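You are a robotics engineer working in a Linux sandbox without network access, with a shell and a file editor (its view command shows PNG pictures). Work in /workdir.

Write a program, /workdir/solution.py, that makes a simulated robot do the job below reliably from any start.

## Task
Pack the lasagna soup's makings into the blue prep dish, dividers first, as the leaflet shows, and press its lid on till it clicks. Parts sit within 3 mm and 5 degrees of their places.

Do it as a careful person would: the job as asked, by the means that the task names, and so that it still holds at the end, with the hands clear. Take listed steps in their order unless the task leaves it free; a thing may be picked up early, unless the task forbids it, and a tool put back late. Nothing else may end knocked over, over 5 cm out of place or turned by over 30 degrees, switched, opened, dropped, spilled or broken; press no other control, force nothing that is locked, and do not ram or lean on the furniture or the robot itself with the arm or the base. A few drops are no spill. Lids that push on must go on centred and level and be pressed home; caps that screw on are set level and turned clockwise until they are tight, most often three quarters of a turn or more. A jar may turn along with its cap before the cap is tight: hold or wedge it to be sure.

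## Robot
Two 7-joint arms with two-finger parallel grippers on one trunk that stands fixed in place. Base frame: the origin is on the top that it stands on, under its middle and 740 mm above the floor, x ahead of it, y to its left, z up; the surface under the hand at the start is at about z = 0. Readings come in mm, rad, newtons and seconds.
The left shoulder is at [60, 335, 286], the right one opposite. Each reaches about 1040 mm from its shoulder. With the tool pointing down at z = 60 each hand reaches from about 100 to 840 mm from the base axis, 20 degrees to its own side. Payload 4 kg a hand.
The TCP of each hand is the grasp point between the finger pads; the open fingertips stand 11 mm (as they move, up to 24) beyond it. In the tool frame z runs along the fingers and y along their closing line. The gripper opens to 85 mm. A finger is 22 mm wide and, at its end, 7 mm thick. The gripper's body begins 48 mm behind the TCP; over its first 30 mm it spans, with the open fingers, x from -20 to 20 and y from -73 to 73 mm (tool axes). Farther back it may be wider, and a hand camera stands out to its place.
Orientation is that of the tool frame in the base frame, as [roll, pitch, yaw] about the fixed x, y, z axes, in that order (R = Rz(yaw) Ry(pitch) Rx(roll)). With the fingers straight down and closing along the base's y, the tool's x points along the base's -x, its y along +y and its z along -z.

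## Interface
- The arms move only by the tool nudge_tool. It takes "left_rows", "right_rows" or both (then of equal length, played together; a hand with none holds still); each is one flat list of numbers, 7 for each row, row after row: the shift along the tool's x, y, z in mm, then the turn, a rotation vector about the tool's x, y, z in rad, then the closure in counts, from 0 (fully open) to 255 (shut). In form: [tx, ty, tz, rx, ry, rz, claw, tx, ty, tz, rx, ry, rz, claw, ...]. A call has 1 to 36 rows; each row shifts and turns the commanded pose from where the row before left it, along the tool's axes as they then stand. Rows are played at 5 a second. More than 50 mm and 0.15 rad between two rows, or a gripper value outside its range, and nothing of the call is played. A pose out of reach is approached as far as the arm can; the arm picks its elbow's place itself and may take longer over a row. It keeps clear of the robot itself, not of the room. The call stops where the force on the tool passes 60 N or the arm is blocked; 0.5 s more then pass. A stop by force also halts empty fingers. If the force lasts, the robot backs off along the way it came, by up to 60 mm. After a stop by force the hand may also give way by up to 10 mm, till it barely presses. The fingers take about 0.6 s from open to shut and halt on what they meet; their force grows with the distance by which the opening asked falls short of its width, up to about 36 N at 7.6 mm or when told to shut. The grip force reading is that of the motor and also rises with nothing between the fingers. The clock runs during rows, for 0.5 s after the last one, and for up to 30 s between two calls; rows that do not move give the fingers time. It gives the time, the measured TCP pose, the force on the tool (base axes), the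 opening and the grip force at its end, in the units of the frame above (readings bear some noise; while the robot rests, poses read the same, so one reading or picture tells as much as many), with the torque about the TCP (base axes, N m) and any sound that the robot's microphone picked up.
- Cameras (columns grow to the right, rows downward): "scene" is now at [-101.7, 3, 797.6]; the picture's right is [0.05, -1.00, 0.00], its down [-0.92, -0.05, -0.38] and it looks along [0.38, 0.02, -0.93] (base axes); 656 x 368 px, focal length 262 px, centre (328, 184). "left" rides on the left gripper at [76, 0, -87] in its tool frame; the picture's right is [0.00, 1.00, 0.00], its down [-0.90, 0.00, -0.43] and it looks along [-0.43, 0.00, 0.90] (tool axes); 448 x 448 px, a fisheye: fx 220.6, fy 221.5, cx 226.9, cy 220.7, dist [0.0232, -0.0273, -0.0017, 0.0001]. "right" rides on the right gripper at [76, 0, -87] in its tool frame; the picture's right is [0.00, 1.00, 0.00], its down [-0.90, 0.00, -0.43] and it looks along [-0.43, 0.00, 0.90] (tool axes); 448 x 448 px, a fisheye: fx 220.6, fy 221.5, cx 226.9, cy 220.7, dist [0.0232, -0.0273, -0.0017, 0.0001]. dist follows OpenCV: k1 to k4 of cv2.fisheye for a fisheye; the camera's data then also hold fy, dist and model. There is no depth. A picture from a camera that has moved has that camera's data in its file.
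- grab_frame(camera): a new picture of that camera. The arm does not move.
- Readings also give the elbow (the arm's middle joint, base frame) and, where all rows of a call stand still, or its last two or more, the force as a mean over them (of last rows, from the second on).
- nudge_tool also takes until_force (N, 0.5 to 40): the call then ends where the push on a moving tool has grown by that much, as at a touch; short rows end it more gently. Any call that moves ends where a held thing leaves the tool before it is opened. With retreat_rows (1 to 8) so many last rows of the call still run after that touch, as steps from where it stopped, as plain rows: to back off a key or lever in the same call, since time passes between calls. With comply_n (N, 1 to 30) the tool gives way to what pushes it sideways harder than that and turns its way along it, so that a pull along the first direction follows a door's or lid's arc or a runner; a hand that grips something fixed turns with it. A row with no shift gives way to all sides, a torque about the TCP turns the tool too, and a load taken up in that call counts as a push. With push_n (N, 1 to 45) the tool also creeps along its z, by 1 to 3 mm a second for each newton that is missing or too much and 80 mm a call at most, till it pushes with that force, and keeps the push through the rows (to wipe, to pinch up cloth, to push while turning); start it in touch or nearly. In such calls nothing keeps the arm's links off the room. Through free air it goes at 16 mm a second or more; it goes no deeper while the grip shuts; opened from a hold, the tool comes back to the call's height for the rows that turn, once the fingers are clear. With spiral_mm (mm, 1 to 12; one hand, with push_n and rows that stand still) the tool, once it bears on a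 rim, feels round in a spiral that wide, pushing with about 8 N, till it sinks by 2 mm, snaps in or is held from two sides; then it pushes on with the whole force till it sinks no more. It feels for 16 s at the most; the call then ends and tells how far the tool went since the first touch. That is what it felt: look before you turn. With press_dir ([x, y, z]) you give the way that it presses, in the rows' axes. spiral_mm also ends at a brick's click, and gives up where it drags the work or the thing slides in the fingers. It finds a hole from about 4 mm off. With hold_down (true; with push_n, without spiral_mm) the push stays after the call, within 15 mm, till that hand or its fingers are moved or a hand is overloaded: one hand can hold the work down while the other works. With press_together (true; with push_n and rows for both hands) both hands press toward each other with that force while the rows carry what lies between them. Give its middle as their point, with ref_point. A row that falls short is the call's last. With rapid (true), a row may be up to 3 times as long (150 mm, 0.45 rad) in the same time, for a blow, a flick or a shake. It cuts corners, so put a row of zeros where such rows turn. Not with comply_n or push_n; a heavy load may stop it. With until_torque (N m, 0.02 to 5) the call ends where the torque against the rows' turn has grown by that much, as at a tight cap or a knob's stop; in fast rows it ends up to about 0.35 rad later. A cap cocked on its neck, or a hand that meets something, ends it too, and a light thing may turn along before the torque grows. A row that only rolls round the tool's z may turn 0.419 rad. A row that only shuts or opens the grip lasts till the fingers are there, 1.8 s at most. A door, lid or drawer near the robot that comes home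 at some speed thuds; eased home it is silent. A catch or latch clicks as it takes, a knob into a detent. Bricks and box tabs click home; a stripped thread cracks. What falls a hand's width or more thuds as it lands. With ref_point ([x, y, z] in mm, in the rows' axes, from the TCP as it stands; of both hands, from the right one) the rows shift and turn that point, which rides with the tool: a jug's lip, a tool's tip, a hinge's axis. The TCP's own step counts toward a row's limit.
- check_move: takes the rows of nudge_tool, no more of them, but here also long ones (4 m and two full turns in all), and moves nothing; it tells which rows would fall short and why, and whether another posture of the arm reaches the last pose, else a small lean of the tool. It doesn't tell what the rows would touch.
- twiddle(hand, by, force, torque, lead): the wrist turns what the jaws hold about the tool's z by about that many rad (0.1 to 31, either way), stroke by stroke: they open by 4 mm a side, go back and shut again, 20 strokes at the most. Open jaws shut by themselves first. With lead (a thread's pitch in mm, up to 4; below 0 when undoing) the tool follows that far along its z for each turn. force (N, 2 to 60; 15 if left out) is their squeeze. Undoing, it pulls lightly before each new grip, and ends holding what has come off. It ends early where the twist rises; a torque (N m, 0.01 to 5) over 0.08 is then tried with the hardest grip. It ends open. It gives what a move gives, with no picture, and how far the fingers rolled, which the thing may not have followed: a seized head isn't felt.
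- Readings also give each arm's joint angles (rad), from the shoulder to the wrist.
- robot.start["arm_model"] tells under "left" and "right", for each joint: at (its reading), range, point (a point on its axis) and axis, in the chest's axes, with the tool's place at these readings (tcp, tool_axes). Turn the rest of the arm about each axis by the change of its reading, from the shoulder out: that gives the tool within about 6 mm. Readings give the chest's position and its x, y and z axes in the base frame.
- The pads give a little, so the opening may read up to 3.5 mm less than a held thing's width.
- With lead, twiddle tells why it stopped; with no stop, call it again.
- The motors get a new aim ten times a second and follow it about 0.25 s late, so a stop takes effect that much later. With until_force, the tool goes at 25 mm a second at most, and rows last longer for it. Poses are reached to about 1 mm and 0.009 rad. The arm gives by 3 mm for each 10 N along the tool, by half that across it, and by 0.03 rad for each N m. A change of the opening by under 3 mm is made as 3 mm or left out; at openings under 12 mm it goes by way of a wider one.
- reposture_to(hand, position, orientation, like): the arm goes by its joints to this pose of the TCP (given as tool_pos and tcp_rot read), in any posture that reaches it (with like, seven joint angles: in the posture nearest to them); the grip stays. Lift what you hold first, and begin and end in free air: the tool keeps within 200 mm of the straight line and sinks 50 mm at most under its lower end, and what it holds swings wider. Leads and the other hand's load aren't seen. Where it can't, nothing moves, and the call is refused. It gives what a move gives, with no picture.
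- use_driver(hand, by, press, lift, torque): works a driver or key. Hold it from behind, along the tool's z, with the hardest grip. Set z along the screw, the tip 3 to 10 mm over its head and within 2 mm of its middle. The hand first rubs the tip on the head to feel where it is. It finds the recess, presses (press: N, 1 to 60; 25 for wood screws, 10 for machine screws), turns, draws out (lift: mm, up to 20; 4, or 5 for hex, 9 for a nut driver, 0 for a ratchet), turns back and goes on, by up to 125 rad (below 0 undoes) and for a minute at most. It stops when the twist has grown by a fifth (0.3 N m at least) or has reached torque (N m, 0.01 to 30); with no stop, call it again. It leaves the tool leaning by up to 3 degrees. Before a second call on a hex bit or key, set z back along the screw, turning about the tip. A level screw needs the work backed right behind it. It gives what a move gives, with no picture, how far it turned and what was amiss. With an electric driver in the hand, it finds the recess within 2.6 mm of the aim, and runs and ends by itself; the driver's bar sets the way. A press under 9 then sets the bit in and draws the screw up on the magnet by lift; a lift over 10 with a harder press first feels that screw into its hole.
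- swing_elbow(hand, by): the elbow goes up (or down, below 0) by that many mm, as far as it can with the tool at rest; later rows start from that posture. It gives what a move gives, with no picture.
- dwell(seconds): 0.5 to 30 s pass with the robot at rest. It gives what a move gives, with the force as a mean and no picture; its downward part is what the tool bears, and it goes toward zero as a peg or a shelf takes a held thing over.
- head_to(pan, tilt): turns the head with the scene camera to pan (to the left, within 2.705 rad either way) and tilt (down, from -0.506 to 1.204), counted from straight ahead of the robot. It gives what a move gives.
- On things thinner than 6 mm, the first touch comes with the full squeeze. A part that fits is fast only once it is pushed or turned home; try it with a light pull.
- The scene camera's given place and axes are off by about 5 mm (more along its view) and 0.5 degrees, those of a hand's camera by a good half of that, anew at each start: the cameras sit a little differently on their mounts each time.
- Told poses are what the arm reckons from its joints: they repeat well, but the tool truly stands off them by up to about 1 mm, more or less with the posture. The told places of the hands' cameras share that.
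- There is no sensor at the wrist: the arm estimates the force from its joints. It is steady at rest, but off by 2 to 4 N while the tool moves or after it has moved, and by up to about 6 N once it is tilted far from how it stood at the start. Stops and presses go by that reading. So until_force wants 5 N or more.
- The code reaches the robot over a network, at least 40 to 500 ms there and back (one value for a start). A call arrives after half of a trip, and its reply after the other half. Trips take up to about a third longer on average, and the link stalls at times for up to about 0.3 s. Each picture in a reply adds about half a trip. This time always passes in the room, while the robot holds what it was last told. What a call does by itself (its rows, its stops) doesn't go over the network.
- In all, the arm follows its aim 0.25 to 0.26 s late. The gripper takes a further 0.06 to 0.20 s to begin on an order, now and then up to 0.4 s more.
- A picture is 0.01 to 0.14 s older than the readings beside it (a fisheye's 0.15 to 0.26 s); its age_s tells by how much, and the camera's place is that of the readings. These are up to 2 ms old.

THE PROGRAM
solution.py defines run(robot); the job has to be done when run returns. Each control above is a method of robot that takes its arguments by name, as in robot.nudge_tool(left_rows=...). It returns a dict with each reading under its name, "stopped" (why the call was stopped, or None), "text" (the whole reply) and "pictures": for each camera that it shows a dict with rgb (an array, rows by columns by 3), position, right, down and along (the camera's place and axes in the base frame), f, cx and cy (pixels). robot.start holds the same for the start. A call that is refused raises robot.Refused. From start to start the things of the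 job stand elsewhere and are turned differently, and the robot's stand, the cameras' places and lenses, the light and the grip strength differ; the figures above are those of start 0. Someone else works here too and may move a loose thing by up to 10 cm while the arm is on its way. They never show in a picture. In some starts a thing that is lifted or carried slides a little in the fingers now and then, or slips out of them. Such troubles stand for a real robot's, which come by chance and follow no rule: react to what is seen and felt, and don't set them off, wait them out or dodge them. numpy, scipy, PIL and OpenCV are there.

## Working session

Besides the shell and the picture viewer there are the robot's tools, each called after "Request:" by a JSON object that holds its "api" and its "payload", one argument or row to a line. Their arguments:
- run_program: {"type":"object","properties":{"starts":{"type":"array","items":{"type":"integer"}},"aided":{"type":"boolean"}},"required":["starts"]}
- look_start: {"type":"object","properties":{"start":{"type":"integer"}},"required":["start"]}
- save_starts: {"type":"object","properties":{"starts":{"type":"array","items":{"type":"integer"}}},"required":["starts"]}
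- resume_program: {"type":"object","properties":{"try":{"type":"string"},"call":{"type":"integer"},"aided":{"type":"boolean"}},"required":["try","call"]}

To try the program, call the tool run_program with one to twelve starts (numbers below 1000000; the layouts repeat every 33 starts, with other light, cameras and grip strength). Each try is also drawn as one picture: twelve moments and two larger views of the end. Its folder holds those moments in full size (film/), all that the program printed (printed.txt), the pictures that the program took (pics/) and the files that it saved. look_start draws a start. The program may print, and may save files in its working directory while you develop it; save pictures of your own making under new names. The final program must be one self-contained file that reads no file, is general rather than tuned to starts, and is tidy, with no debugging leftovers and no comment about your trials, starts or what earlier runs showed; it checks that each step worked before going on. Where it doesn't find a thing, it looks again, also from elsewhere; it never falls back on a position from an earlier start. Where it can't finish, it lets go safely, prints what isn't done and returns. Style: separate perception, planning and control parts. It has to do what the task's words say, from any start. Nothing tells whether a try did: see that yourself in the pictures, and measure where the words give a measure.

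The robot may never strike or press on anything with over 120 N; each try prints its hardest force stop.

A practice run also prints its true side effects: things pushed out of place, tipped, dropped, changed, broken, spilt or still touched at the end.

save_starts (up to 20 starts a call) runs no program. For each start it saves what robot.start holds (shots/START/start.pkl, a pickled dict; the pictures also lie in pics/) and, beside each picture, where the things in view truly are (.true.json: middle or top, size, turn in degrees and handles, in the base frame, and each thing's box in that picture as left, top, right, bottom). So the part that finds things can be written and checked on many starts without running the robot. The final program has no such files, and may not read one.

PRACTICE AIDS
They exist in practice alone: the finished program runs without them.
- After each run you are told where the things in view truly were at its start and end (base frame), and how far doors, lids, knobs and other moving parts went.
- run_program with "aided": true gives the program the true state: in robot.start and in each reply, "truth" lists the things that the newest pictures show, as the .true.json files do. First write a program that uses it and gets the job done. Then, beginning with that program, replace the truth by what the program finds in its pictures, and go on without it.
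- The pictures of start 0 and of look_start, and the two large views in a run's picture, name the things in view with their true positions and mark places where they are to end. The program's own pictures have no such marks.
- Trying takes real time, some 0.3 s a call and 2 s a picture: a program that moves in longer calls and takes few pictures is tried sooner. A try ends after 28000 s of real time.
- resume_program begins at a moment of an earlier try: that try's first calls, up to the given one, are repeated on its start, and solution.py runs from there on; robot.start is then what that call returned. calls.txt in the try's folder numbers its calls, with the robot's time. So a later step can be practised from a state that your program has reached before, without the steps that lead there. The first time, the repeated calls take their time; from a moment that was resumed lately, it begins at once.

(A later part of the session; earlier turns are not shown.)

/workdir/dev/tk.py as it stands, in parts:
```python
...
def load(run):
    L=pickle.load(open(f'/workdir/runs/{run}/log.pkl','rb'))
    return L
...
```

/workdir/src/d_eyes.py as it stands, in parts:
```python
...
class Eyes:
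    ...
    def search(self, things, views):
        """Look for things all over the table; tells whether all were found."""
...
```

```bash
cd /workdir; sed -n 270,520p src/h_job.py; cat src/g_control.py
```

```text
        raise Setback("there was no room for the fingers")

    def set_down(self):
        """Put the load back where it was, or else on a free spot, as upright as can be."""
        body, load = self.body, self.load
        here = body.tool(load.hand)[:2, 3]
        poses = list(self.planner.resting_poses(load.part, load.grip, load.fingers.width + 4, here))
        costs = [9.0] * len(poses)
        if load.source is not None:
            poses, costs = [*poses, load.source], [*costs, 0.0]
        pose = poses[self.hover(np.array(poses) @ load.grip, costs)]
        self.check_grip()
        body.line(load.hand, at_height(pose @ load.grip, body.aim[load.hand][2, 3]))
        body.feel(load.hand, shifted(pose @ load.grip, -Z))
        self.release()
        self.kit.rest_on(load.part, pose)
        load.part.lost = not self.kit.lies_well(load.part)

    def hand_over(self):
        """Let the other hand take the held divider by its top, unless it is held by it."""
        body, load, part = self.body, self.load, self.load.part
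        if lean_of(load.grip) < 0.7:
            return
        giver, taker = load.hand, other(load.hand)
        for pose, grip, giving, taking in self.planner.meetings(part, giver, load.grip)[:6]:
            if self.bring(giver, giving) and body.line(giver, pose @ load.grip):
                self.check_grip()
                part.pose = pose
                body.grip(taker, HANDOVER_OPENING)
                if self.travel(taker, taking) and body.feel(taker, pose @ grip):
                    break
                body.line(taker, backed_off(body.aim[taker], 110))
        else:
            raise Setback("the hands do not meet")
        body.grip(taker, HANDLING[part.shape].squeeze)
        self.load = Load(part, taker, grip, HANDLING[part.shape])
        body.grip(giver, load.fingers.width + 24)
        body.line(giver, backed_off(body.aim[giver], 70))
        self.check_grip()

    def drag(self, part, target, by_wall=0.0):
        """Press on a part with the fingers shut and drag it to the target; gives the hand."""
        body, heights = self.body, np.arange(0.0, 160)
        above = at_height(part.pose @ part.middle, 0)[:3, 3] + heights[:, None] * Z
        top = heights[np.min([solid.gaps(above) for solid in part.bodies()], 0) < 0.5].max()
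        path = [at_height(target @ flat_pose(*stop), top - 5 + fingertip(0))
                for stop in dragging(part, target, by_wall)]
        turns = np.array([tool_pose((0, 0, 0), turn) for turn in (np.pi / 2, -np.pi / 2, 0, np.pi)])
        hand, index = self.stand(overhead(path[0] @ turns), path[0] @ turns, hand_balls(0), [0, 0, 2, 2],
                                 ignore=[part, *self.kit.filled_dish()])
        body.grip(hand, 0)
        body.line(hand, overhead([path[0] @ turns[index]])[0])
        if body.feel(hand, shifted(path[0] @ turns[index], Z * 8)):
            for stop in path:
                body.line(hand, stop @ turns[index], 3.0)
        body.rise(hand, CARRY)
        return hand

    # ---- Putting into the dish

    def carry(self, part):
        """Take a part and bring it over the dish."""
        self.fetch(part)
        load, places = self.load, places_for(part)
        load.place = places[self.hover([release_pose(part, self.kit.dish.pose @ place, load.grip) for place in places])]

    def line_up(self):
        """Bring the load just over its place, going by pictures of it and of the dish; gives where to let it go."""
        body, load, dish = self.body, self.load, self.kit.dish
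        for _ in range(7):
            body.settle()
            self.check_grip()
            view = self.eyes.look(load.hand)
            grip = self.eyes.measure_grip(load.part, view, load.grip)
            if grip is None:
                raise Setback("it has shifted in the fingers")
            load.grip = grip
            if not self.eyes.follow(dish, view, load) and not self.eyes.search([dish], [view, self.eyes.look("scene")]):
                raise Setback("the dish is not to be seen")
            target = release_pose(load.part, dish.pose @ load.place, grip)
            near = ready_pose(load.part, target, grip)
            distance, angle = apart(near, body.tool(load.hand))
            if distance < 2.0 and angle < 0.015:
                return target
            distance = apart(at_height(near, 0), at_height(body.tool(load.hand), 0))[0]
            if distance > 12 or angle > 0.1:
                body.rise(load.hand, CARRY)
            if distance > 25 or angle > 0.25:
                self.hover([target])
            elif not (body.line(load.hand, at_height(near, body.aim[load.hand][2, 3])) and body.feel(load.hand, near)):
                raise Setback("something is in the way over the dish")
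        raise Setback("it does not come to lie over its place")

    def lower(self, beyond):
        """Lower the load to where it is let go, and feel `beyond` that for the dish."""
        body, hand = self.body, self.load.hand
        for _ in range(3):
            target = self.line_up()
            body.line(hand, at_height(target, body.aim[hand][2, 3]))
            body.feel(hand, shifted(target, -Z * beyond))
            if body.tool(hand)[2, 3] < target[2, 3] + 3.5:
                return
            body.rise(hand, CARRY)
        raise Setback("it does not go in")

    def thread(self):
        """Slide the held divider down its grooves to the dish's floor."""
        body, load = self.body, self.load
        for _ in range(4):
            target = self.line_up()
            *steps, last = threading(load.part, target, load.grip)
            if all(body.feel(load.hand, step) for step in steps):
                body.feel(load.hand, last, FIRM)
            self.check_grip()
            if body.tool(load.hand)[2, 3] < target[2, 3] + 2.5:
                return
            self.square()
        raise Setback("it does not go in")

    def square(self):
        """Press the held divider's lower edge on the dish's rim, so that it sits level in the fingers again."""
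        body, load, dish = self.body, self.load, self.kit.dish
        aside = Y if load.part.shape == "long" else X
        on_rim = dish.pose @ pose_of(77.5 * aside + (RIM - FLOOR) * Z) @ load.place
        body.rise(load.hand, CARRY + 15)
        body.line(load.hand, at_height(on_rim @ load.grip, CARRY + 15))
        if not body.feel(load.hand, shifted(on_rim @ load.grip, -Z * 9), FIRM):
            load.grip = inverse(on_rim) @ body.tool(load.hand)
        body.line(load.hand, shifted(body.aim[load.hand], Z * 9))

    def pack(self, part):
        """Bring a part to its place from wherever it is."""
        if part.pose is None or part.lost:
            self.find(part)
        if part.packed or self.kit.in_own_compartment(part):
            part.packed = True
            for neighbour in self.kit.parts[:self.kit.parts.index(part) + 1]:
                if neighbour.shape == part.shape:
                    self.correct(neighbour)
            return
        self.carry(part)
        hand = self.load.hand
        if part.is_divider:
            self.thread()
        else:
            self.lower(0.0 if HANDLING[part.shape].lowest_tips else 2.0)
        self.release()
        part.pose, part.packed = self.kit.goal(part), True
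        self.correct(part, hand)

    def misplacement(self, part, view):
        """How far a packed part lies from its place, as a distance and an angle; None if it isn't seen there."""
        seen = self.eyes.measure_in_dish(part, view) if self.eyes.follow(self.kit.dish, view) else None
        if seen is None:
            return None
        part.pose = part.nearest_alike(seen, self.kit.goal(part))
        return apart(part.pose, self.kit.goal(part))

    def look_at_place(self, part, hand=None):
        """The misplacement of a packed part, as seen by a hand that is over it, or else from other sides."""
        if hand:
            self.body.grip(hand, OPEN)
        miss = hand and self.misplacement(part, self.eyes.look(hand))
        for height in (130, 200):
            miss = miss or self.misplacement(part, self.examine(self.kit.goal(part), height, 4))
        if not miss:
            part.packed, part.lost = False, True
            raise Setback(f"the {part.name} is not at its place")
        return miss

    def correct(self, part, hand=None):
        """Make sure that a packed part lies at its place; drag it there if need be."""
        for allowed in [WELL_PLACED] * 3 + [PLACED] * 3:
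            miss = self.look_at_place(part, hand)
            if good_enough(part, miss, allowed):
                return
            if part.is_divider:
                break
            goal = self.kit.dish.pose @ (part.place if part.period else pose_of(part.place[:3, 3]))
            hand = self.drag(part, goal, wall_beside(part, part.place) * (miss[1] > WELL_TURNED))
        part.packed, part.lost = False, True
        raise Setback(f"the {part.name} stays beside its place")

    def check_contents(self):
        """Look over the whole dish and mend what is amiss; mending may shift a neighbour, so look again after it."""
        for allowed in (WELL_PLACED, PLACED, PLACED):
            view = self.inspect_dish(self.kit.dish)
            amiss = [part for part in self.kit.parts
                     if not (part.packed and good_enough(part, self.misplacement(part, view), allowed))]
            if not amiss:
                return
            for part in amiss:
                self.insist(self.pack, part)

    def close(self, lid):
        """Check the dish's contents, set the lid on and press it till it clicks."""
        body = self.body
        if lid.lost:
            self.find(lid)
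        if lid.pose is not None and lid.pose[2, 3] > FLOOR:
            self.rescue(lid)
            self.set_down()
        self.check_contents()
        self.carry(lid)
        hand = self.load.hand
        body.heard = ""
        self.lower(0.0)
        for force in (40.0, 45.0, 45.0):
            if not body.snapped():
                body.press(hand, force)
        self.release()
        if not body.snapped():
            raise Setback("it does not click")
        lid.pose, lid.packed = self.kit.goal(lid), True
        body.grip(hand, OPEN)

    # ---- Giving up a try

    def let_go(self):
        """Put down what is held and bring the hands up."""
        body = self.body
        body.settle()
        if self.load and self.holds():
            part = self.load.part
            with suppress(Setback):
                self.set_down()
            if self.load and self.holds():
                body.feel(self.load.hand, at_height(body.aim[self.load.hand], 20))
                self.release()
            part.lost = True
        for hand in HANDS:
            body.rise(hand, CARRY)

    def withdraw(self):
        self.let_go()
        for hand in HANDS:
            self.body.rise(hand, CARRY + 60)


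def run(robot):
    job = Job(robot)
    try:
        job.do()
    except (Unfinished, Setback, robot.Refused) as trouble:
        left = [thing.name for thing in (*job.kit.parts, job.kit.lid) if not thing.packed]
        print(f"Not finished: {trouble}. Not in place: {', '.join(left)}.")
    else:
        print("All is packed and the lid is on.")
    job.withdraw()

# ======================================================================================================
# Control
# ======================================================================================================

TOUCH, FIRM = 10.0, 16.0  # newtons


class Setback(Exception):
    """A step did not work out, but another try may."""


class Moved(Setback):
    """A thing is not where it was seen."""


class Unfinished(Exception):
    """The job cannot go on."""


class Body:
    """Drives the robot and keeps its latest readings."""

    def __init__(self, robot):
        self.robot, self.readings, self.heard = robot, robot.start, ""
        chest = pose_of(robot.start["chest position"], rotvec_of(np.array(robot.start["chest axes"]).T))
        self.arms = {hand: Arm(robot.start["arm_model"][hand], chest) for hand in HANDS}
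        self.aim = {hand: self.tool(hand) for hand in HANDS}
        self.opening = {hand: min(self.gap(hand), OPEN) for hand in HANDS}

    def tool(self, hand):
        turn = Rotation.from_euler("xyz", self.readings[f"{hand}_tcp_rot"]).as_rotvec()
        return pose_of(self.readings[f"{hand}_tool_pos"], turn)

    def posture(self, hand):
        return np.array(self.readings[f"{hand}_joint angles"])

    def gap(self, hand):
        return self.readings[f"{hand}_finger_gap"]

    def picture(self, camera):
        return self.robot.grab_frame(camera=camera)["pictures"][camera]

    def note(self, readings):
        """Keep a call's readings; tells whether the call ran to its end."""
        self.readings = readings
        self.heard += str(readings.get("heard") or "")
        return not readings["stopped"] and not any("out of reach" in key for key in readings)

    def snapped(self):
        """Whether something was heard to snap home, and not to pop out after that."""
        return self.heard.rfind("snap") > self.heard.rfind("pop")

    def turn_head(self, pan, tilt):
        self.note(self.robot.head_to(pan=pan, tilt=tilt))

    def rows(self, hand, target, step):
        """Rows along the straight line from the commanded pose to the target, and one to come to rest."""
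        start, claw = self.aim[hand], 255 - 3 * self.opening[hand]
        shift, turn = (target - start)[:3, 3], rotvec_of(inverse(start) @ target)
        count = int(np.clip(np.ceil(max(np.linalg.norm(shift) / step, np.linalg.norm(turn) / 0.1)), 1, 35))
        rows = [[*(start[:3, :3] @ rotation(turn * k / count)).T @ shift / count, *turn / count, claw]
                for k in range(count)] + [[0, 0, 0, 0, 0, 0, claw]]
        return {f"{hand}_rows": [float(value) for row in rows for value in row]}

    def still(self, hand, count):
        return {f"{hand}_rows": [0, 0, 0, 0, 0, 0, float(255 - 3 * self.opening[hand])] * count}

    def can_reach(self, hand, target):
        return not any("fall short" in key for key in self.robot.check_move(**self.rows(hand, target, 10)))

    def line(self, hand, target, step=20.0, **options):
        """Move the tool straight to a pose; tells whether it got there."""
        done = self.note(self.robot.nudge_tool(**self.rows(hand, target, step), **options))
        distance, angle = apart(self.tool(hand), target)
        pressed = np.linalg.norm(self.readings[f"{hand}_contact_force"]) > 6
        self.aim[hand] = target if done and (pressed or distance < 1.6 and angle < 0.015) else self.tool(hand)
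        return done

    def feel(self, hand, target, force=TOUCH):
        """Move towards a pose till something is touched. The force is only estimated, so a touch has to repeat."""
        last = None
        for _ in range(5):
            if self.line(hand, target, 5.0, until_force=force):
                return True
            if last is not None and apart(self.tool(hand), last)[0] < 2:
                break
            last = self.tool(hand)
        return False

    def press(self, hand, force):
        """Bear straight down with a force for a while, then ease off, though not so far that the hand pulls."""
        down = (self.aim[hand][:3, :3].T @ -Z).tolist()
        for push, count in ((force, 12), (FIRM, 5)):
            self.note(self.robot.nudge_tool(**self.still(hand, count), push_n=push, press_dir=down))
        self.aim[hand] = self.tool(hand)

    def rise(self, hand, height):
        if self.aim[hand][2, 3] < height - 1:
            self.line(hand, at_height(self.aim[hand], height), 14.0)

    def grip(self, hand, opening):
        if opening != self.opening[hand]:
            self.opening[hand] = opening
            self.note(self.robot.nudge_tool(**self.still(hand, 2)))

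    def swing(self, hand, posture):
        """Go to a posture by the joints; False where the robot refuses."""
        pose = self.arms[hand].forward(posture)[0][0]
        try:
            done = self.note(self.robot.reposture_to(
                hand=hand, position=pose[:3, 3].tolist(), like=posture.tolist(),
                orientation=Rotation.from_matrix(pose[:3, :3]).as_euler("xyz").tolist()))
        except self.robot.Refused:
            return False
        self.aim[hand] = pose if done else self.tool(hand)
        if not done:
            raise Setback(f"the {hand} arm was stopped on its way")
        return True

    def settle(self):
        self.note(self.robot.dwell(seconds=0.5))
```

```bash
cd /workdir; ls runs/048_start307; sed -n 95,125p runs/048_start307/calls.txt | cut -c1-220; cat runs/048_start307/printed.txt | head -40; cat src/e_arm.py; cat dev/rec.py
```

```text
calls.txt
film
film.png
pics
printed.txt
rec.pkl
solution.py
95 150.1 s nudge_tool
96 152.1 s nudge_tool
97 153.4 s nudge_tool
98 155.0 s nudge_tool
99 156.6 s nudge_tool
100 156.6 s grab_frame
101 159.9 s reposture_to
102 162.1 s reposture_to
103 166.6 s reposture_to
104 171.1 s reposture_to
105 172.5 s nudge_tool
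106 173.5 s dwell
107 173.6 s grab_frame
108 175.0 s nudge_tool
109 178.5 s nudge_tool
110 179.9 s nudge_tool
111 182.6 s nudge_tool
112 186.3 s reposture_to
113 187.3 s nudge_tool
114 192.4 s nudge_tool
115 194.2 s nudge_tool
116 196.6 s nudge_tool
117 198.6 s reposture_to
118 199.8 s nudge_tool
119 199.8 s check_move
120 200.9 s dwell
121 201.0 s grab_frame
122 202.1 s nudge_tool
123 206.7 s nudge_tool
124 206.7 s grab_frame
125 207.8 s nudge_tool
  > rescue first sausage at [776. -60.  19.] tilt 0 (true [-20.   9.   0.] tilt 0) call 60
  > rescue first sausage at [756. -50.  16.] tilt 0 (true [-0. -1.  3.] tilt 0) call 65
  > rescue second sausage at [779.  -6.  19.] tilt 0 (true [-1. -0.  0.] tilt 0) call 100
  > drag noodle bundle by [ 1.2 -2.3] yaw -1 wall 0 call 163
   eyes measure onion tub -> None pic 32
All is packed and the lid is on.
TRUE long(1.0,0.2,0|0,0) shor(-0.2,-0.6,0|0,0) saus(1.0,-0.1,0|-1,0) saus(0.1,0.2,0|0,0) nood(1.9,-1.6,0|-1,0) onio(1.7,0.1,0|0,0) spin(-0.8,-0.3,0|0,0) lid(0.0,0.0,0|0,0)
cpu 27 pics 49

# ======================================================================================================
# Planning: the arms' kinematics
# ======================================================================================================

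HANDS = ("left", "right")
TOOL_DOWN = np.diag([-1.0, 1.0, -1.0, 1.0])
WRIST = 309.5  # from the TCP back to the wrist's middle
OPEN = 85.0
TRUNK = [Rod((0, 0, 0), (5, 0, 130), 52), Rod((-10, 0, 130), (-105, 0, 760), 35),
         Rod((-115, -40, 805), (-115, 40, 805), 60)]


def other(hand):
    return HANDS[hand == "left"]


def tool_pose(position, yaw=0.0, pitch=0.0, roll=0.0):
    """The tool pointing down and closing across `yaw`, its camera towards -x; it leans to -x by pitch, -y by roll."""
    return pose_of(position, Z * yaw) @ pose_of(rotvec=X * roll) @ pose_of(rotvec=-Y * pitch) @ TOOL_DOWN


def turns(axis, angles):
    """Rotation matrices about one axis, for many angles."""
    cross = np.cross(np.eye(3), axis)
    return np.eye(3) + np.sin(angles)[:, None, None] * cross + (1 - np.cos(angles))[:, None, None] * (cross @ cross)


class Arm:
    """Forward and inverse kinematics of one arm, for many postures at a time."""

    def __init__(self, model, chest):
        self.at, self.limits = np.array(model["at"]), np.array(model["range"])
        self.points = moved(chest, model["point"])
        self.axes = unit(np.array(model["axis"]) @ chest[:3, :3].T)
        self.tool = chest @ pose_of(model["tcp"], rotvec_of(np.array(model["tool_axes"]).T))
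        self.shoulder = self.points[1]
        self.pedestal = Rod(self.points[0] * [1, 1, 0], self.shoulder, 52)

    def forward(self, postures):
        """The tool's poses, and each joint's point and axis."""
        postures = np.atleast_2d(postures)
        turn, shift = np.tile(np.eye(3), (len(postures), 1, 1)), np.zeros((len(postures), 3))
        points, axes = [], []
        for point, axis, angles in zip(self.points, self.axes, (postures - self.at).T):
            points.append(turn @ point + shift)
            axes.append(turn @ axis)
            turn = turn @ turns(axis, angles)
            shift = points[-1] - turn @ point
        tools = np.tile(np.eye(4), (len(postures), 1, 1))
        tools[:, :3, :3], tools[:, :3, 3] = turn @ self.tool[:3, :3], turn @ self.tool[:3, 3] + shift
        return tools, np.stack(points, 1), np.stack(axes, 1)

    def refine(self, postures, targets, rounds=8):
        """Move the postures to the target poses, leaving the upper arm's twist as it is. Tells which arrived."""
        postures = np.array(postures, float)
        for _ in range(rounds):
            tools, points, axes = self.forward(postures)
            twist = Rotation.from_matrix(targets[:, :3, :3] @ tools[:, :3, :3].transpose(0, 2, 1)).as_rotvec()
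            miss = np.hstack([(targets - tools)[:, :3, 3] / 300, twist])
            jac = np.concatenate([np.cross(axes, tools[:, None, :3, 3] - points) / 300, axes], 2)
            jac[:, 2] = 0
            step = (jac @ np.linalg.solve(jac.transpose(0, 2, 1) @ jac + 1e-4 * np.eye(6), miss[..., None]))[..., 0]
            postures += step / np.maximum(np.abs(step).max(1, keepdims=True) / 0.6, 1)
        return postures, np.linalg.norm(miss, axis=1) < 3e-3

    def solve(self, targets, twists):
        """Postures with the elbow up, for target poses and twists of the upper arm. Tells which are usable."""
        postures = np.tile([0.0, 0.6, 0.0, 1.5, 0.0, 1.04, 0.0], (len(targets), 1))
        postures[:, 2] = twists
        _, points, _ = self.forward(postures)
        have, want = points[:, 5] - self.shoulder, targets[:, :3, 3] - WRIST * targets[:, :3, 2] - self.shoulder
        postures[:, 0] = wrap(np.arctan2(want[:, 1], want[:, 0]) - np.arctan2(have[:, 1], have[:, 0])) * self.axes[0, 2]
        tools, _, axes = self.forward(postures)
        now, then = tools[:, :3, 1], targets[:, :3, 1]
        postures[:, 6] = np.arctan2((np.cross(now, then) * axes[:, 6]).sum(1), (now * then).sum(1))
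        postures, arrived = self.refine(postures, targets, 12)
        postures = wrap(postures)
        return postures, arrived & (self.play(postures) > 0)

    def play(self, postures):
        """How far the postures stay from the nearest end of a joint."""
        return np.minimum(postures - self.limits[:, 0], self.limits[:, 1] - postures).min(-1)


def fingertip(gap):
    """How far the fingertips stand beyond the TCP at an opening."""
    return np.sqrt(57.5 ** 2 - (gap / 2 - 5.5) ** 2) - 33


def hand_balls(gap):
    """Balls (x, y, z, radius) in the tool frame that cover the gripper and its camera."""
    side, tip = gap / 2, fingertip(gap)
    half = [(x, side + 4.5, tip - 5, 6) for x in (-5, 5)] \
        + [(x, side + 6.5, tip - back, 7.5) for x in (-4, 4) for back in (16, 29)] \
        + [(0, side + 12, tip - 56, 20), (0, 50, -62, 24), (55, 26, -152, 27)]
    middle = [(0, 0, -72, 38), (0, 0, -115, 46), (80, 0, -100, 26), (52, 0, -120, 22), (-38, 0, -100, 24)]
    return np.vstack([half, np.array(half) * [1, -1, 1, 1], middle])


def links(joints):
    """The upper arm, the forearm and the wrist as (from, to, radius), given the joints' points."""
    return [(joints[..., a, :], joints[..., b, :], radius) for a, b, radius in ((1, 3, 58), (3, 5, 52), (5, 6, 48))]


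def gripper_solids(gap):
    """The parts of the gripper that its own camera sees, in the tool frame."""
    side, tip = gap / 2, fingertip(gap)
    pad = np.vstack([box_points((-11, 11), (side, side + 7), (tip - 38, tip)),
                     box_points((-9, 9), [side + 13], (tip - 38, tip - 9))])
    inner = np.vstack([box_points((-18, 18), (side + 3, side + 16), [tip - 40]), box_points((-19, 19), (5, 20), [-85])])
    outer = np.vstack([box_points((-14, 14), (side + 8, side + 33), [tip - 43]),
                       box_points((-19, 19), (20, 72), [-85])])
    return [Solid(points * [1, way, 1]) for points in (pad, inner, outer) for way in (1, -1)] \
        + [Solid(box_points((-30, 30), (-40, 40), (-130, -59.5)))]

# ---------------- development recorder
import pickle,time,traceback
np.set_printoptions(precision=2,suppress=True,linewidth=170)
NAMES={'divider holder':'divider holder','prep dish':'prep dish','leaflet':'leaflet','long divider':'long divider','short divider':'short divider','first sausage':'browned sausage','second sausage':'browned sausage','noodle bundle':'lasagna noodle bundle','onion tub':'onion tub','spinach tub':'spinach tub','lid':'dish lid'}
class Rec:
    def __init__(s,robot): s._r=robot; s.start=robot.start; s.Refused=robot.Refused; s.calls=[]; s.events=[]; s.truth=robot.start.get('truth',[]); s.pics=[]; s.all={}; s.job=None
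    def __getattr__(s,n):
        f=getattr(s._r,n)
        def g(**kw):
            try: r=f(**kw)
            except s.Refused as e: print('   refused',n,str(e)[:100]); s.calls.append((n,kw,{'refused':str(e)})); raise
            if 'truth' in r: s.truth=r['truth']
            s.calls.append((n,kw,{k:v for k,v in r.items() if k not in('pictures','text')}))
            if r.get('heard') and r['heard']!='snap': print('   heard',r['heard'],'call',len(s.calls))
            for k in r:
                if 'out of reach' in k or 'fall short' in k: print('  ',k,str(r[k])[:160])
            if n=='grab_frame':
                p=dict(r['pictures'][kw['camera']]); p['png']=cv2.imencode('.png',p.pop('rgb'))[1]
                J=s.job
                s.pics.append(dict(camera=kw['camera'],pic=p,truth=r.get('truth'),call=len(s.calls),readings={k:v for k,v in J.body.readings.items() if k not in('pictures','text','truth','arm_model')},
                    kit={t.name:(None if t.pose is None else t.pose.copy(),t.packed) for t in J.kit.things},load=None if J.load is None else (J.load.part.name,J.load.hand,J.load.grip.copy())))
            return r
        return g
    def dump(s):
        pickle.dump(dict(start=s.start,calls=s.calls,pics=s.pics,events=s.events),open('rec.pkl','wb'))
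def true_poses(truth,thing):
    return [(flat_pose(t['centre'][0],t['centre'][1],t['centre'][2]-thing.size[2]/2,np.radians(t['yaw'])),t) for t in truth or [] if t['name']==NAMES[thing.name]]
_run=run
_init=Job.__init__
def run(robot):
    global REC
    REC=Rec(robot)
    def init(self,r): REC.job=self; _init(self,r)
    Job.__init__=init
    t0=time.process_time()
    try: _run(REC)
    except Exception: print(traceback.format_exc()[-500:])
    finally:
        verdict(); print('cpu',round(time.process_time()-t0),'pics',len(REC.pics)); REC.dump()
def _log(name):
    f=getattr(Eyes,name)
    def g(self,thing,view,*a,**k):
        r=f(self,thing,view,*a,**k)
        REC.events.append(dict(kind=name,name=getattr(thing,'name',None),pic=len(REC.pics)-1,nv=len(view) if isinstance(view,list) else 1,state={t.name:(None if t.pose is None else t.pose.copy(),t.packed,t.lost,t.sided) for t in self.kit.things},args=[x for x in a if isinstance(x,np.ndarray)],result=r,pose=None if getattr(thing,'pose',None) is None else thing.pose.copy()))
        if r is None or r is False: print('   eyes',name,getattr(thing,'name',''),'->',r,'pic',len(REC.pics)-1)
        return r
    setattr(Eyes,name,g)
for _n in('search','follow','orient','measure','measure_in_dish','measure_grip','locate'): _log(_n)
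def verdict():
    T=REC.truth; kit=Kit(); D=true_poses(T,kit.dish)
    if not D: return
    out=[]
    for t in (*kit.parts,kit.lid):
        tr=true_poses(T,t)
        if not tr: out.append(t.shape+' ?'); continue
        q,x=min(((inverse(D[0][0]@t.place)@q,x) for q,x in tr),key=lambda a:np.linalg.norm(a[0][:3,3]))
        out.append(f"{t.shape[:4]}({q[0,3]:.1f},{q[1,3]:.1f},{x['foot_top_z'][0]-t.place[2,3]:.0f}|{np.degrees(wrap(yaw_of(q),t.period)) if t.period else 0:.0f},{x['tilt']})")
    print('TRUE',*out)
def _say(name,fmt):
    f=getattr(Job,name)
    def g(self,*a,**k):
        print('  >',name,fmt(self,*a,**k),'call',len(REC.calls)); return f(self,*a,**k)
    setattr(Job,name,g)
def where(J,t):
    c=(t.pose@t.middle)[:3,3]; tr=true_poses(REC.truth,t); s=f"{t.name} at {c.round()} tilt {np.degrees(tilt_of(t.pose)):.0f}"
    if tr: x=min((x for _,x in tr),key=lambda x:np.linalg.norm(x['centre']-c)); s+=f" (true {(x['centre']-c).round()} tilt {x['tilt']})"
    d=J.kit.in_dish(t); return s+('' if d is None else f' in dish {d.round()}')
_say('rescue',where); _say('drag',lambda J,t,target,w=0:f"{t.name} by {(inverse(target)@t.pose@t.middle)[:2,3].round(1)} yaw {np.degrees(wrap(yaw_of(inverse(target)@t.pose),np.pi)):.0f} wall {w:.0f}")
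_say('square',lambda J:J.load.part.name); _say('hand_over',lambda J:f'{lean_of(J.load.grip):.1f}')
_rest=Job.find
def _find(self,t):
    _rest(self,t); print('  > found',where(self,t),'pic',len(REC.pics)-1)
Job.find=_find
```

```bash
cd /workdir; cat > dev/q1.py <<'EOF'
import pickle,sys,numpy as np
sys.path.insert(0,'/workdir/dev')
np.set_printoptions(precision=2,suppress=True,linewidth=170)
R=pickle.load(open('runs/048_start307/rec.pkl','rb'))
for i in range(108,118):
    n,kw,r=R['calls'][i]
    L=[t for t in r.get('truth',[]) if t['name']=='leaflet']
    print(i+1,n,np.round(r['left_tool_pos']),np.round(r['left_tcp_rot'],2),r.get('stopped'),np.round(r['left_contact_force'],1),r['left_finger_gap'],[ (t['centre'],t['yaw']) for t in L])
    print('     ',np.round(r['left_joint angles'],2), np.round(r['left_elbow']), 'R',np.round(r['right_tool_pos']))
print([t for t in R['start']['truth'] if t['name']=='leaflet'])
for e in R['events'][:4]: print(e['kind'],e['name'],e['state']['leaflet'][0])
for t in R['start']['truth']: print(t['name'],t['centre'],t['yaw'],t['size'])
EOF
python dev/q1.py
```

```text
109 nudge_tool [773.  -2.  36.] [-3.14 -0.3  -0.43] None [ 2.3 -0.6  1.5] 46.5 [([663.0, -291.0, 133.0], 179.0)]
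      [ 0.44  1.23  0.    0.65  0.    0.96 -0.01] [422. 168. 427.] R [ 410. -257.  926.]
110 nudge_tool [773.  -2.  36.] [-3.14 -0.3  -0.43] None [ 2.6 -0.2  1.3] 27.1 [([663.0, -291.0, 133.0], 179.0)]
      [ 0.44  1.23  0.    0.65  0.    0.96 -0.01] [421. 168. 427.] R [ 410. -257.  926.]
111 nudge_tool [773.  -2. 175.] [-3.14 -0.3  -0.42] None [2.8 0.6 2.2] 27.1 [([663.0, -291.0, 133.0], 179.0)]
      [ 0.44  1.14  0.    0.4   0.    1.3  -0.01] [409. 173. 462.] R [ 410. -257.  926.]
112 reposture_to [ 470. -145.  135.] [-3.14 -0.3  -1.57] None [ 3.3 -0.6  2. ] 27.1 [([663.0, -291.0, 133.0], 179.0)]
      [ 0.74  0.76 -0.02  1.34 -0.27  0.85  0.98] [279. 139. 590.] R [ 410. -257.  926.]
113 nudge_tool [ 470. -145.  135.] [-3.14 -0.3  -1.57] None [ 3.5 -0.5  1.8] 27.1 [([663.0, -291.0, 133.0], 179.0)]
      [ 0.74  0.76 -0.02  1.34 -0.27  0.85  0.98] [279. 139. 590.] R [ 410. -257.  926.]
114 nudge_tool [ 470. -146.   33.] [-3.14 -0.3  -1.57] None [0.6 1.7 8.2] 27.1 [([665.0, -298.0, 133.0], -179.0)]
      [ 0.71  0.92 -0.07  1.41 -0.28  0.62  1.03] [315. 116. 543.] R [ 410. -257.  926.]
115 nudge_tool [ 470. -146.   33.] [-3.14 -0.3  -1.57] None [0.5 0.8 2.8] 31.4 [([665.0, -298.0, 133.0], -179.0)]
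      [ 0.71  0.92 -0.07  1.41 -0.28  0.63  1.03] [316. 116. 543.] R [ 410. -257.  926.]
116 nudge_tool [ 470. -145.  135.] [-3.14 -0.3  -1.57] None [0.7 0.3 0.8] 31.4 [([665.0, -298.0, 133.0], -179.0)]
      [ 0.72  0.76 -0.05  1.34 -0.24  0.84  0.96] [282. 142. 590.] R [ 410. -257.  926.]
117 reposture_to [ 469. -150.  135.] [ 3.14 -0.   -1.57] None [1.3 0.1 0.2] 31.4 [([665.0, -298.0, 133.0], -179.0)]
      [ 0.85  0.91 -0.02  0.98  0.01  1.25  0.7 ] [283.  83. 543.] R [ 411. -257.  926.]
118 nudge_tool [ 470. -150.  135.] [ 3.14 -0.   -1.57] None [0.7 0.5 1. ] 39.3 [([665.0, -298.0, 133.0], -179.0)]
      [ 0.85  0.92 -0.02  0.98  0.01  1.25  0.7 ] [283.  83. 543.] R [ 410. -257.  926.]
[{'name': 'leaflet', 'centre': [663.0, -291.0, 133.0], 'size': [420.0, 193.0, 265.0], 'yaw': 179.0, 'tilt': 0, 'foot_top_z': [0.0, 265.0]}]
search None [[  -1.      0.02    0.    685.39]
 [  -0.02   -1.      0.   -312.2 ]
 [   0.      0.      1.      0.  ]
 [   0.      0.      0.      1.  ]]
follow prep dish [[  -1.      0.02    0.    685.39]
 [  -0.02   -1.      0.   -312.2 ]
 [   0.      0.      1.      0.  ]
 [   0.      0.      0.      1.  ]]
orient prep dish [[  -1.      0.02    0.    685.39]
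 [  -0.02   -1.      0.   -312.2 ]
 [   0.      0.      1.      0.  ]
 [   0.      0.      0.      1.  ]]
follow long divider [[  -1.      0.02    0.    685.39]
 [  -0.02   -1.      0.   -312.2 ]
 [   0.      0.      1.      0.  ]
 [   0.      0.      0.      1.  ]]
prep dish [522.0, 2.0, 29.0] 169.0 [220.0, 160.0, 58.0]
long divider [269.0, 168.0, 30.0] -171.0 [209.0, 4.0, 48.0]
short divider [262.0, 215.0, 30.0] -171.0 [149.0, 4.0, 48.0]
browned sausage [778.0, -6.0, 19.0] 156.0 [109.0, 29.0, 28.0]
browned sausage [756.0, -51.0, 19.0] 151.0 [109.0, 29.0, 28.0]
lasagna noodle bundle [763.0, 225.0, 13.0] -52.0 [114.0, 50.0, 26.0]
onion tub [625.0, 177.0, 21.0] -36.0 [55.0, 55.0, 42.0]
spinach tub [504.0, 160.0, 21.0] -142.0 [55.0, 55.0, 42.0]
dish lid [232.0, -15.0, 17.0] -103.0 [229.0, 169.0, 33.0]
leaflet [663.0, -291.0, 133.0] 179.0 [420.0, 193.0, 265.0]
divider holder [265.0, 192.0, 10.0] -171.0 [100.0, 84.0, 20.0]
```

```bash
cd /workdir; cat > dev/q2.py <<'EOF'
import pickle,sys,glob,numpy as np,re
np.set_printoptions(precision=1,suppress=True,linewidth=170)
seen={}
for f in sorted(glob.glob('runs/04[0-9]_start*/rec.pkl')):
    R=pickle.load(open(f,'rb'))
    T=[t for t in R['start'].get('truth',[]) if t['name']=='leaflet']
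    if not T: continue
    t=T[0]; P=R['events'][-1]['state']['leaflet'][0]
    if P is None: print(f,'none'); continue
    yaw=np.degrees(np.arctan2(P[1,0],P[0,0])); d=P[:3,:3].T@(np.array([*t['centre'][:2],0])-P[:3,3])
    s=int(re.search(r'start(\d+)',f).group(1))
    print(f.split('/')[1],s%33,t['centre'][:2],t['yaw'],'err along %.0f across %.0f yaw %.1f'%(d[0],d[1],(yaw-t['yaw']+90)%180-90))
EOF
python dev/q2.py; cat src/d_eyes.py
```

```text
# ======================================================================================================
# Perception: finding and measuring the things
# ======================================================================================================

MOUNT = pose_of((76.3, 0, -87.3), -Y * 0.445) @ flat_pose(0, 0, 0, np.pi / 2)  # a hand's camera in the tool frame


def pad_outline(gap):
    """The edges of the finger pads that a hand's camera sees, in the tool frame."""
    side, tip = gap / 2, fingertip(gap)
    lines = np.array([((11, 1.2, -34), (11, 1.2, -3)), ((11, 7.5, -12), (11, 7.5, -34)), ((9, 0, 0), (-8, 0, 0)),
                      ((-11, 0, -4), (-11, 0, -33)), ((11, 6.5, -37.5), (11, 2.5, -37.5))]) + [0, side, tip]
    pieces = [resample(line, 1.0, False) for line in (*lines, *lines[:, ::-1] * [1, -1, 1])]
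    return [Stroke(*map(np.vstack, zip(*pieces)), darkness, 0.12)]


def measure_mount(picture, gap):
    """Where a hand's camera really sits on its tool, going by the fingers in its picture."""
    view = View(picture, tool_pose((300, 0, 300)) @ MOUNT)
    pads = inverse(MOUNT)

    def outline(_):
        return [replace(stroke, points=moved(pads, stroke.points), directions=stroke.directions @ pads[:3, :3].T)
                for stroke in pad_outline(gap)]
    fit = fit_outline([view], outline, view.pose, (2, 2, 3, 0.003, 0.003, 0.003), (14, 10, 6, 3, 2, 2))
    return MOUNT @ inverse(fit.pose) @ view.pose if fit.support > 0.4 else MOUNT


LIKELY = {"leaflet": 0.5, "dish": 0.4, "holder": 0.62, "long": 0.45, "short": 0.5, "sausage": 0.5,
          "noodles": 0.5, "onion": 0.58, "spinach": 0.5, "lid": 0.4}  # the least score of a pattern that is there
SUPPORTED = 0.6  # the least share of an outline that lies on edges where the thing is there
GLIMPSED = 0.45  # the same in the dish's shade, behind the lid or in a hand
LID_EDGES = [block(229, 4, SKIRT, y=y) for y in (-82.5, 82.5)] + [block(4, 169, SKIRT, x=x) for x in (-112.5, 112.5)]


def around(pose, reach):
    return pose[:2, 3] + np.array([[-reach], [reach]])


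def remoteness(pose):
    """How unlikely it is that a thing of the job stands so far out, where other furniture may begin."""
    return max(np.linalg.norm(pose[:2, 3] - TABLE.mean(0)) - 580, 0) / 500


def dip(profile, places, at):
    """How far a profile lies under its surroundings near a place."""
    lows = ndimage.uniform_filter1d(profile, 3)[np.abs(places - at) <= 3.5]
    sides = [np.median(profile[np.abs(places - at - way * 9) <= 4]) for way in (-1, 1)]
    return min(sides) - lows.min()


class Eyes:
    """Takes pictures and keeps the poses of the things up to date."""

    def __init__(self, body, kit, pictures):
        self.body, self.kit = body, kit
        self.mounts = {hand: measure_mount(pictures[hand], body.gap(hand)) for hand in HANDS}
        self.first_views = [self.view(camera, pictures[camera]) for camera in ("scene", *HANDS)]

    def look(self, camera):
        return self.view(camera, self.body.picture(camera))

    def view(self, camera, picture):
        parts = list(TRUNK[:1] if camera == "scene" else TRUNK)
        for hand, arm in self.body.arms.items():
            tool, joints = self.body.tool(hand), arm.forward(self.body.posture(hand))[1][0]
            parts += [arm.pedestal, *(Rod(*link) for link in links(joints)[:2 if hand == camera else 3])]
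            if hand == camera:
                parts += [solid.at(tool) for solid in gripper_solids(min(self.body.gap(hand), OPEN))]
            else:
                parts += [Rod(joints[6], moved(tool, -70 * Z), 50),
                          Solid(box_points((-25, 105), (-70, 70), (-170, -20))).at(tool)]
        if camera == "scene":
            return View(picture, None, parts)
        return View(picture, self.body.tool(camera) @ self.mounts[camera], parts, self.body.tool(camera))

    def blockers(self, thing, load=None):
        """The bodies that may hide a thing. The leaflet is known only roughly, and its print looks like the things."""
        kit, bodies = self.kit, []
        for near in kit.known([thing, kit.holder, kit.lid, load and load.part]):
            if near is kit.leaflet:
                grown = moved(near.pose, near.corners[:, None] + circle(22, 0, 4))
                bodies.append(Backdrop(Solid(grown.reshape(-1, 3))))
            elif thing is not kit.dish if near.packed else near.shape != thing.shape:
                bodies += near.bodies()
        if load and load.part is not thing:
            held = self.body.tool(load.hand) @ inverse(load.grip)
            bodies += [solid.at(held) for solid in (LID_EDGES if load.part is kit.lid else load.part.solids)]
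        return bodies

    def backdrops(self, part):
        """What a part may be mistaken for: its twin and the leaflet."""
        twins = [near for near in self.kit.known([part]) if near.shape == part.shape]
        return [Backdrop(body) for twin in twins for body in twin.bodies()] \
            + [body for body in self.blockers(part) if isinstance(body, Backdrop)]

    def candidates(self, thing, view, area, load=None, height=None):
        """(score, pose) for the places in an area at which a thing seems to stand, the likeliest first."""
        step = 8 if thing is self.kit.leaflet else 4 if np.ptp(area, axis=0).max() > 400 else 2.5
        period = FULL_TURN if thing.shape == "short" else HALF_TURN if thing is self.kit.dish else thing.period
        count = max(int(period * max(thing.size) / step / 3.2), 1)
        turns = [flat_pose(0, 0, thing.rest if height is None else height, period * k / count) for k in range(count)]
        return scan([view], PATTERNS[thing.shape], turns, area, step, [view.covered(self.blockers(thing, load), 0.0)])

    def fit(self, thing, view, guess, blockers=(), loose=4.0, float_by=1.5, outlines=OUTLINES):
        """The thing's outline, fitted level and at about the height of the guess."""
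        turn = 3 * loose / max(thing.size) if thing.period else 0
        reach = np.clip(1.2 * view.pixels(loose), 3, 10)
        starts = [guess @ pose_of(X * along) for along in ((0, -5, 5) if thing.is_divider and loose > 3 else [0])]
        spread = (loose, loose, 0.3 if thing.is_divider else float_by, 0, 0, turn)
        fits = [fit_outline([view], outlines[thing.shape], start, spread, (reach, reach * 0.7, 3, 2), blockers)
                for start in starts]
        fit = max(fits, key=lambda fit: fit.support)
        return replace(fit, pose=at_height(fit.pose, guess[2, 3])) if abs(fit.pose[2, 3] - guess[2, 3]) < 2.5 else fit

    def search(self, things, views):
        """Look for things all over the table; tells whether all were found."""
        kit, found = self.kit, []
        for thing in things:
            taken = [twin.pose for twin in kit.twins(thing) if twin in found]
            options = [(score * (1 if view is views[0] else 0.9) - remoteness(pose), pose, view) for view in views
                       for score, pose in self.candidates(thing, view, TABLE)
                       if score > LIKELY[thing.shape] and all(apart(pose, place)[0] > 30 for place in taken)]
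            if options:
                _, pose, view = max(options, key=lambda option: option[0])
                kit.note(thing, self.fit(thing, view, pose, (), 25.0, 0.02).pose if thing is kit.leaflet else pose)
                found.append(thing)
        return len(found) == len(things)

    def follow(self, thing, view, load=None):
        """Measure a thing anew, near where it was seen; tells whether it is there."""
        blockers, last = self.blockers(thing, load), thing.pose
        if thing is self.kit.dish:
            fits = [self.fit(thing, view, last, blockers)]
            if fits[0].support < 0.93:
                fits += [self.fit(thing, view, pose, blockers, 8)
                         for score, pose in self.candidates(thing, view, around(last, 130), load)[:2] if score > 0.2]
            fits = sorted([fit for fit in fits if fit.seen > 0.15], key=lambda fit: -fit.support)
        else:
            fits = [self.fit(thing, view, pose, blockers)
                    for score, pose in self.candidates(thing, view, around(last, 130), load)
                    if score > LIKELY[thing.shape]]
            fits.sort(key=lambda fit: apart(fit.pose, last)[0])
        least = GLIMPSED if load and load.part is self.kit.lid else SUPPORTED
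        poses = [fit.pose for fit in fits if fit.support > least]
        if not poses and thing is not self.kit.dish:  # glare may have spoilt its colours or a part of its edges
            fit = self.fit(thing, view, last, blockers, 3.0)
            poses = [fit.pose] if fit.support * fit.seen > GLIMPSED and apart(fit.pose, last)[0] < 4 else []
        if not poses:
            return False
        self.kit.note(thing, poses[0])
        for twin in self.kit.twins(thing):
            others = [pose for pose in (*poses, twin.pose, last)
                      if pose is not None and apart(pose, thing.pose)[0] > 24]
            twin.pose = others[0] if others else None
        return True

    def orient(self, thing, view):
        """Settle which way round a thing stands, where that matters; tells whether the picture shows it."""
        if thing.period != FULL_TURN or thing.sided and thing is self.kit.dish:
            return True
        evidence = self.ribs(view, thing.pose) / 0.3 if thing is self.kit.dish else self.notch(view, thing.pose) / 0.12
        if abs(evidence) > 1:
            thing.pose, thing.sided = thing.pose @ flat_pose(0, 0, 0, np.pi * (evidence < 0)), True
        return abs(evidence) > 1

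    def measure(self, thing, view, guess):
        """The pose of a thing that is expected at `guess`, or None."""
        fit = self.fit(thing, view, guess, self.blockers(thing), 3.0)
        return fit.pose if fit.support > SUPPORTED else None

    def measure_in_dish(self, part, view):
        """The pose of a part that lies flat at or near its place, or None."""
        goal, blockers = self.kit.goal(part), self.blockers(part)
        others = [] if part.is_divider else self.candidates(part, view, around(goal, 45), height=goal[2, 3])[:2]
        starts = [goal] + [pose for score, pose in others if score > 0.25]
        fits = [self.fit(part, view, start, blockers, 3.0, 0.02, IN_DISH_OUTLINES) for start in starts]
        fit = max(fits, key=lambda fit: fit.support + 0.05 * (fit is fits[0]))
        bias = self.kit.dish.pose[:3, 0] * IN_DISH_BIAS.get(part.shape, 0.0)
        return shifted(fit.pose, -bias) if fit.support > GLIMPSED and fit.seen > 0.15 else None

    def loose_candidates(self, part, views, area, step, attitudes, lifts):
        """(score, pose) for a part in each attitude, its lowest point at one of the lifts; the likeliest first."""
        hidden = [view.covered(self.backdrops(part), 0.0) for view in views]
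        count, options = int(FULL_TURN * max(part.size) / step / 3.2), []
        for attitude in attitudes:
            attitude = attitude @ inverse(part.middle)
            attitude = shifted(attitude, -Z * moved(attitude, part.corners)[:, 2].min())
            turns = [flat_pose(0, 0, lift, FULL_TURN * k / count) for lift in lifts for k in range(count)]
            peaks = scan(views, loose_pattern(part, attitude), turns, area, step, hidden)
            options += [(score, pose @ attitude) for score, pose in peaks]
        return sorted(options, key=lambda option: -option[0])

    def suspects(self, part, view):
        """Places on the table at which a part may be, the likeliest first."""
        options = [(score / LIKELY[part.shape], pose) for score, pose in self.candidates(part, view, TABLE)] \
            + [(score / 0.35, pose @ part.middle) for score, pose in
               self.loose_candidates(part, [view], TABLE, 6, ATTITUDES[part.shape][:3], [6.0])]
        options.sort(key=lambda option: remoteness(option[1]) - option[0])
        return [at_height(pose, 0) for score, pose in options if score > 0.8]

    def locate(self, part, views, spot):
        """(merit, pose) for a part that lies anyhow near a spot, going by views from several sides; or None."""
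        area, kit = around(spot, 50), self.kit
        fallen = self.loose_candidates(part, views, area, 4, ATTITUDES[part.shape], LIFTS)[:8]
        upright = [option for view in views for option in self.candidates(part, view, area)[:1]]
        guesses = [pose for score, pose in fallen if score > 0.15] \
            + [pose for score, pose in upright if score > LIKELY[part.shape]] \
            + [kit.goal(part)] * bool(apart(kit.goal(part), spot)[0] < 100)
        fits = [self.fit_freely(part, views, guess) for guess in guesses]
        if part.period == ROUND and fits:  # its pattern tells little about the way that it points
            middle = np.median([(fit.pose @ part.middle)[:3, 3] for fit in fits], 0)
            fits += [self.fit_freely(part, views, pose_of(middle, Z * yaw) @ attitude @ inverse(part.middle))
                     for attitude in attitudes([0], (0.7, 1.46, 2.3)) for yaw in np.arange(10) * FULL_TURN / 10]
        options = [(fit.support * min(fit.seen + 0.5, 1), fit.pose) for fit in fits if kit.overlap(part, fit.pose) < 8]
        merit, pose = max(options, key=lambda option: option[0], default=(0.0, None))
        if merit < GLIMPSED:
            return None
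        return merit, self.notch_side(part, views, pose) if part.is_divider else part.righted(pose)

    def fit_freely(self, part, views, guess):
        holder = self.kit.holder.bodies() if self.kit.holder.pose is not None else []
        turn = np.array([0.0 if part.shape == "sausage" else 0.3, 0.2, 0.15 if part.period else 0.0])
        return fit_outline(views, LOOSE_OUTLINES[part.shape], guess, (6, 6, 6, *turn), (10, 8, 6, 4, 3, 2, 2),
                           self.blockers(part) + self.backdrops(part) + holder, part.middle[:3, 3])

    def notch_side(self, divider, views, pose):
        """Of the four ways round for a divider's outline, the one that has its notch where the pictures show it."""
        notches = {"long": (CROSSING, (32, 37, 42), whiteness), "short": (0.0, (6, 11, 16), warmth)}
        along, heights, cue = notches[divider.shape]
        points = box_points((along - 9, along, along + 9), [0], heights)

        def evidence(way):
            shown = np.array([cue(sample(view.rgb, view.project(moved(way, points)))).reshape(3, -1).mean(1)
                              for view in views])
            return (np.minimum(shown[:, 0], shown[:, 2]) - shown[:, 1]).mean() + 6 * way[2, 2]
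        return max((divider.spun(pose, np.pi * axis) for axis in (0 * X, X, Y, Z)), key=evidence)

    def measure_grip(self, part, view, grip):
        """The tool's pose in the frame of the part that it holds, or None. The part may have slid between the pads."""
        guess, pivot, knob = view.tool @ inverse(grip), grip[:3, 3], part is self.kit.lid
        backdrops = self.backdrops(part)

        def fit(start, spread, reaches):
            return fit_outline([view], OUTLINES[part.shape], start, spread, reaches, backdrops, pivot)
        best = fit(guess, (2, 0.7, 0.1, 0, 0, 0.03 if knob else 0.005), (6, 4, 2, 2))
        if best.support < 0.93 and not part.is_divider:
            starts = [guess @ pose_of(pivot - Z * drop, (0, pitch, yaw)) @ pose_of(-pivot) for drop in (0, 4)
                      for pitch in (0, -0.08, 0.08, -0.2, 0.2) for yaw in ((0, -0.06, 0.06) if knob else [0])]
            spread = (2, 0.7, 3, 0.02 * knob, 0.08, 0.05 if knob else 0.005)
            slid = max((fit(start, spread, (8, 5, 3, 2, 2)) for start in starts), key=lambda fit: fit.support)
            best = slid if slid.support > best.support + 0.1 else best
        return inverse(best.pose) @ view.tool if best.support > GLIMPSED else None

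    def ribs(self, view, pose):
        """How much more the side walls' ribs show at +x than at -x of the dish."""
        places, evidence = np.arange(-50, 50.1, 0.5), np.zeros(2)
        for side in (-1, 1):
            points = moved(pose, box_points(places, [side * 71.5], np.linspace(18, 44, 7))).reshape(len(places), -1, 3)
            seen = view.sees(points.reshape(-1, 3), self.blockers(self.kit.dish)).reshape(len(places), -1)
            light = brightness(sample(view.rgb, view.project(points)))
            detail = np.abs(np.median(ndimage.gaussian_filter1d(light, 2.5, axis=0, order=2), axis=1))
            spots = [np.abs(places - way * CROSSING) < 8 for way in (1, -1)]
            if all(seen[spot].mean() > 0.8 for spot in spots):
                evidence += [detail[spot].mean() for spot in spots]
        return np.log((evidence[0] + 1e-4) / (evidence[1] + 1e-4))

    def notch(self, view, pose):
        """How much more a notch shows at +x than at -x of a divider's top."""
        places = np.arange(-50, 50.1, 0.5)
        points = moved(pose, box_points(places, (-0.7, 0, 0.7), [48]))
        profile = brightness(sample(view.rgb, view.project(points))).reshape(-1, 3).mean(1)
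        return dip(profile, places, CROSSING) - dip(profile, places, -CROSSING)Traceback (most recent call last):
  File "/workdir/dev/q2.py", line 8, in <module>
    t=T[0]; P=R['events'][-1]['state']['leaflet'][0]
              ~~~~~~~~~~~~~~~^^^^^^^^^
KeyError: 'state'
```

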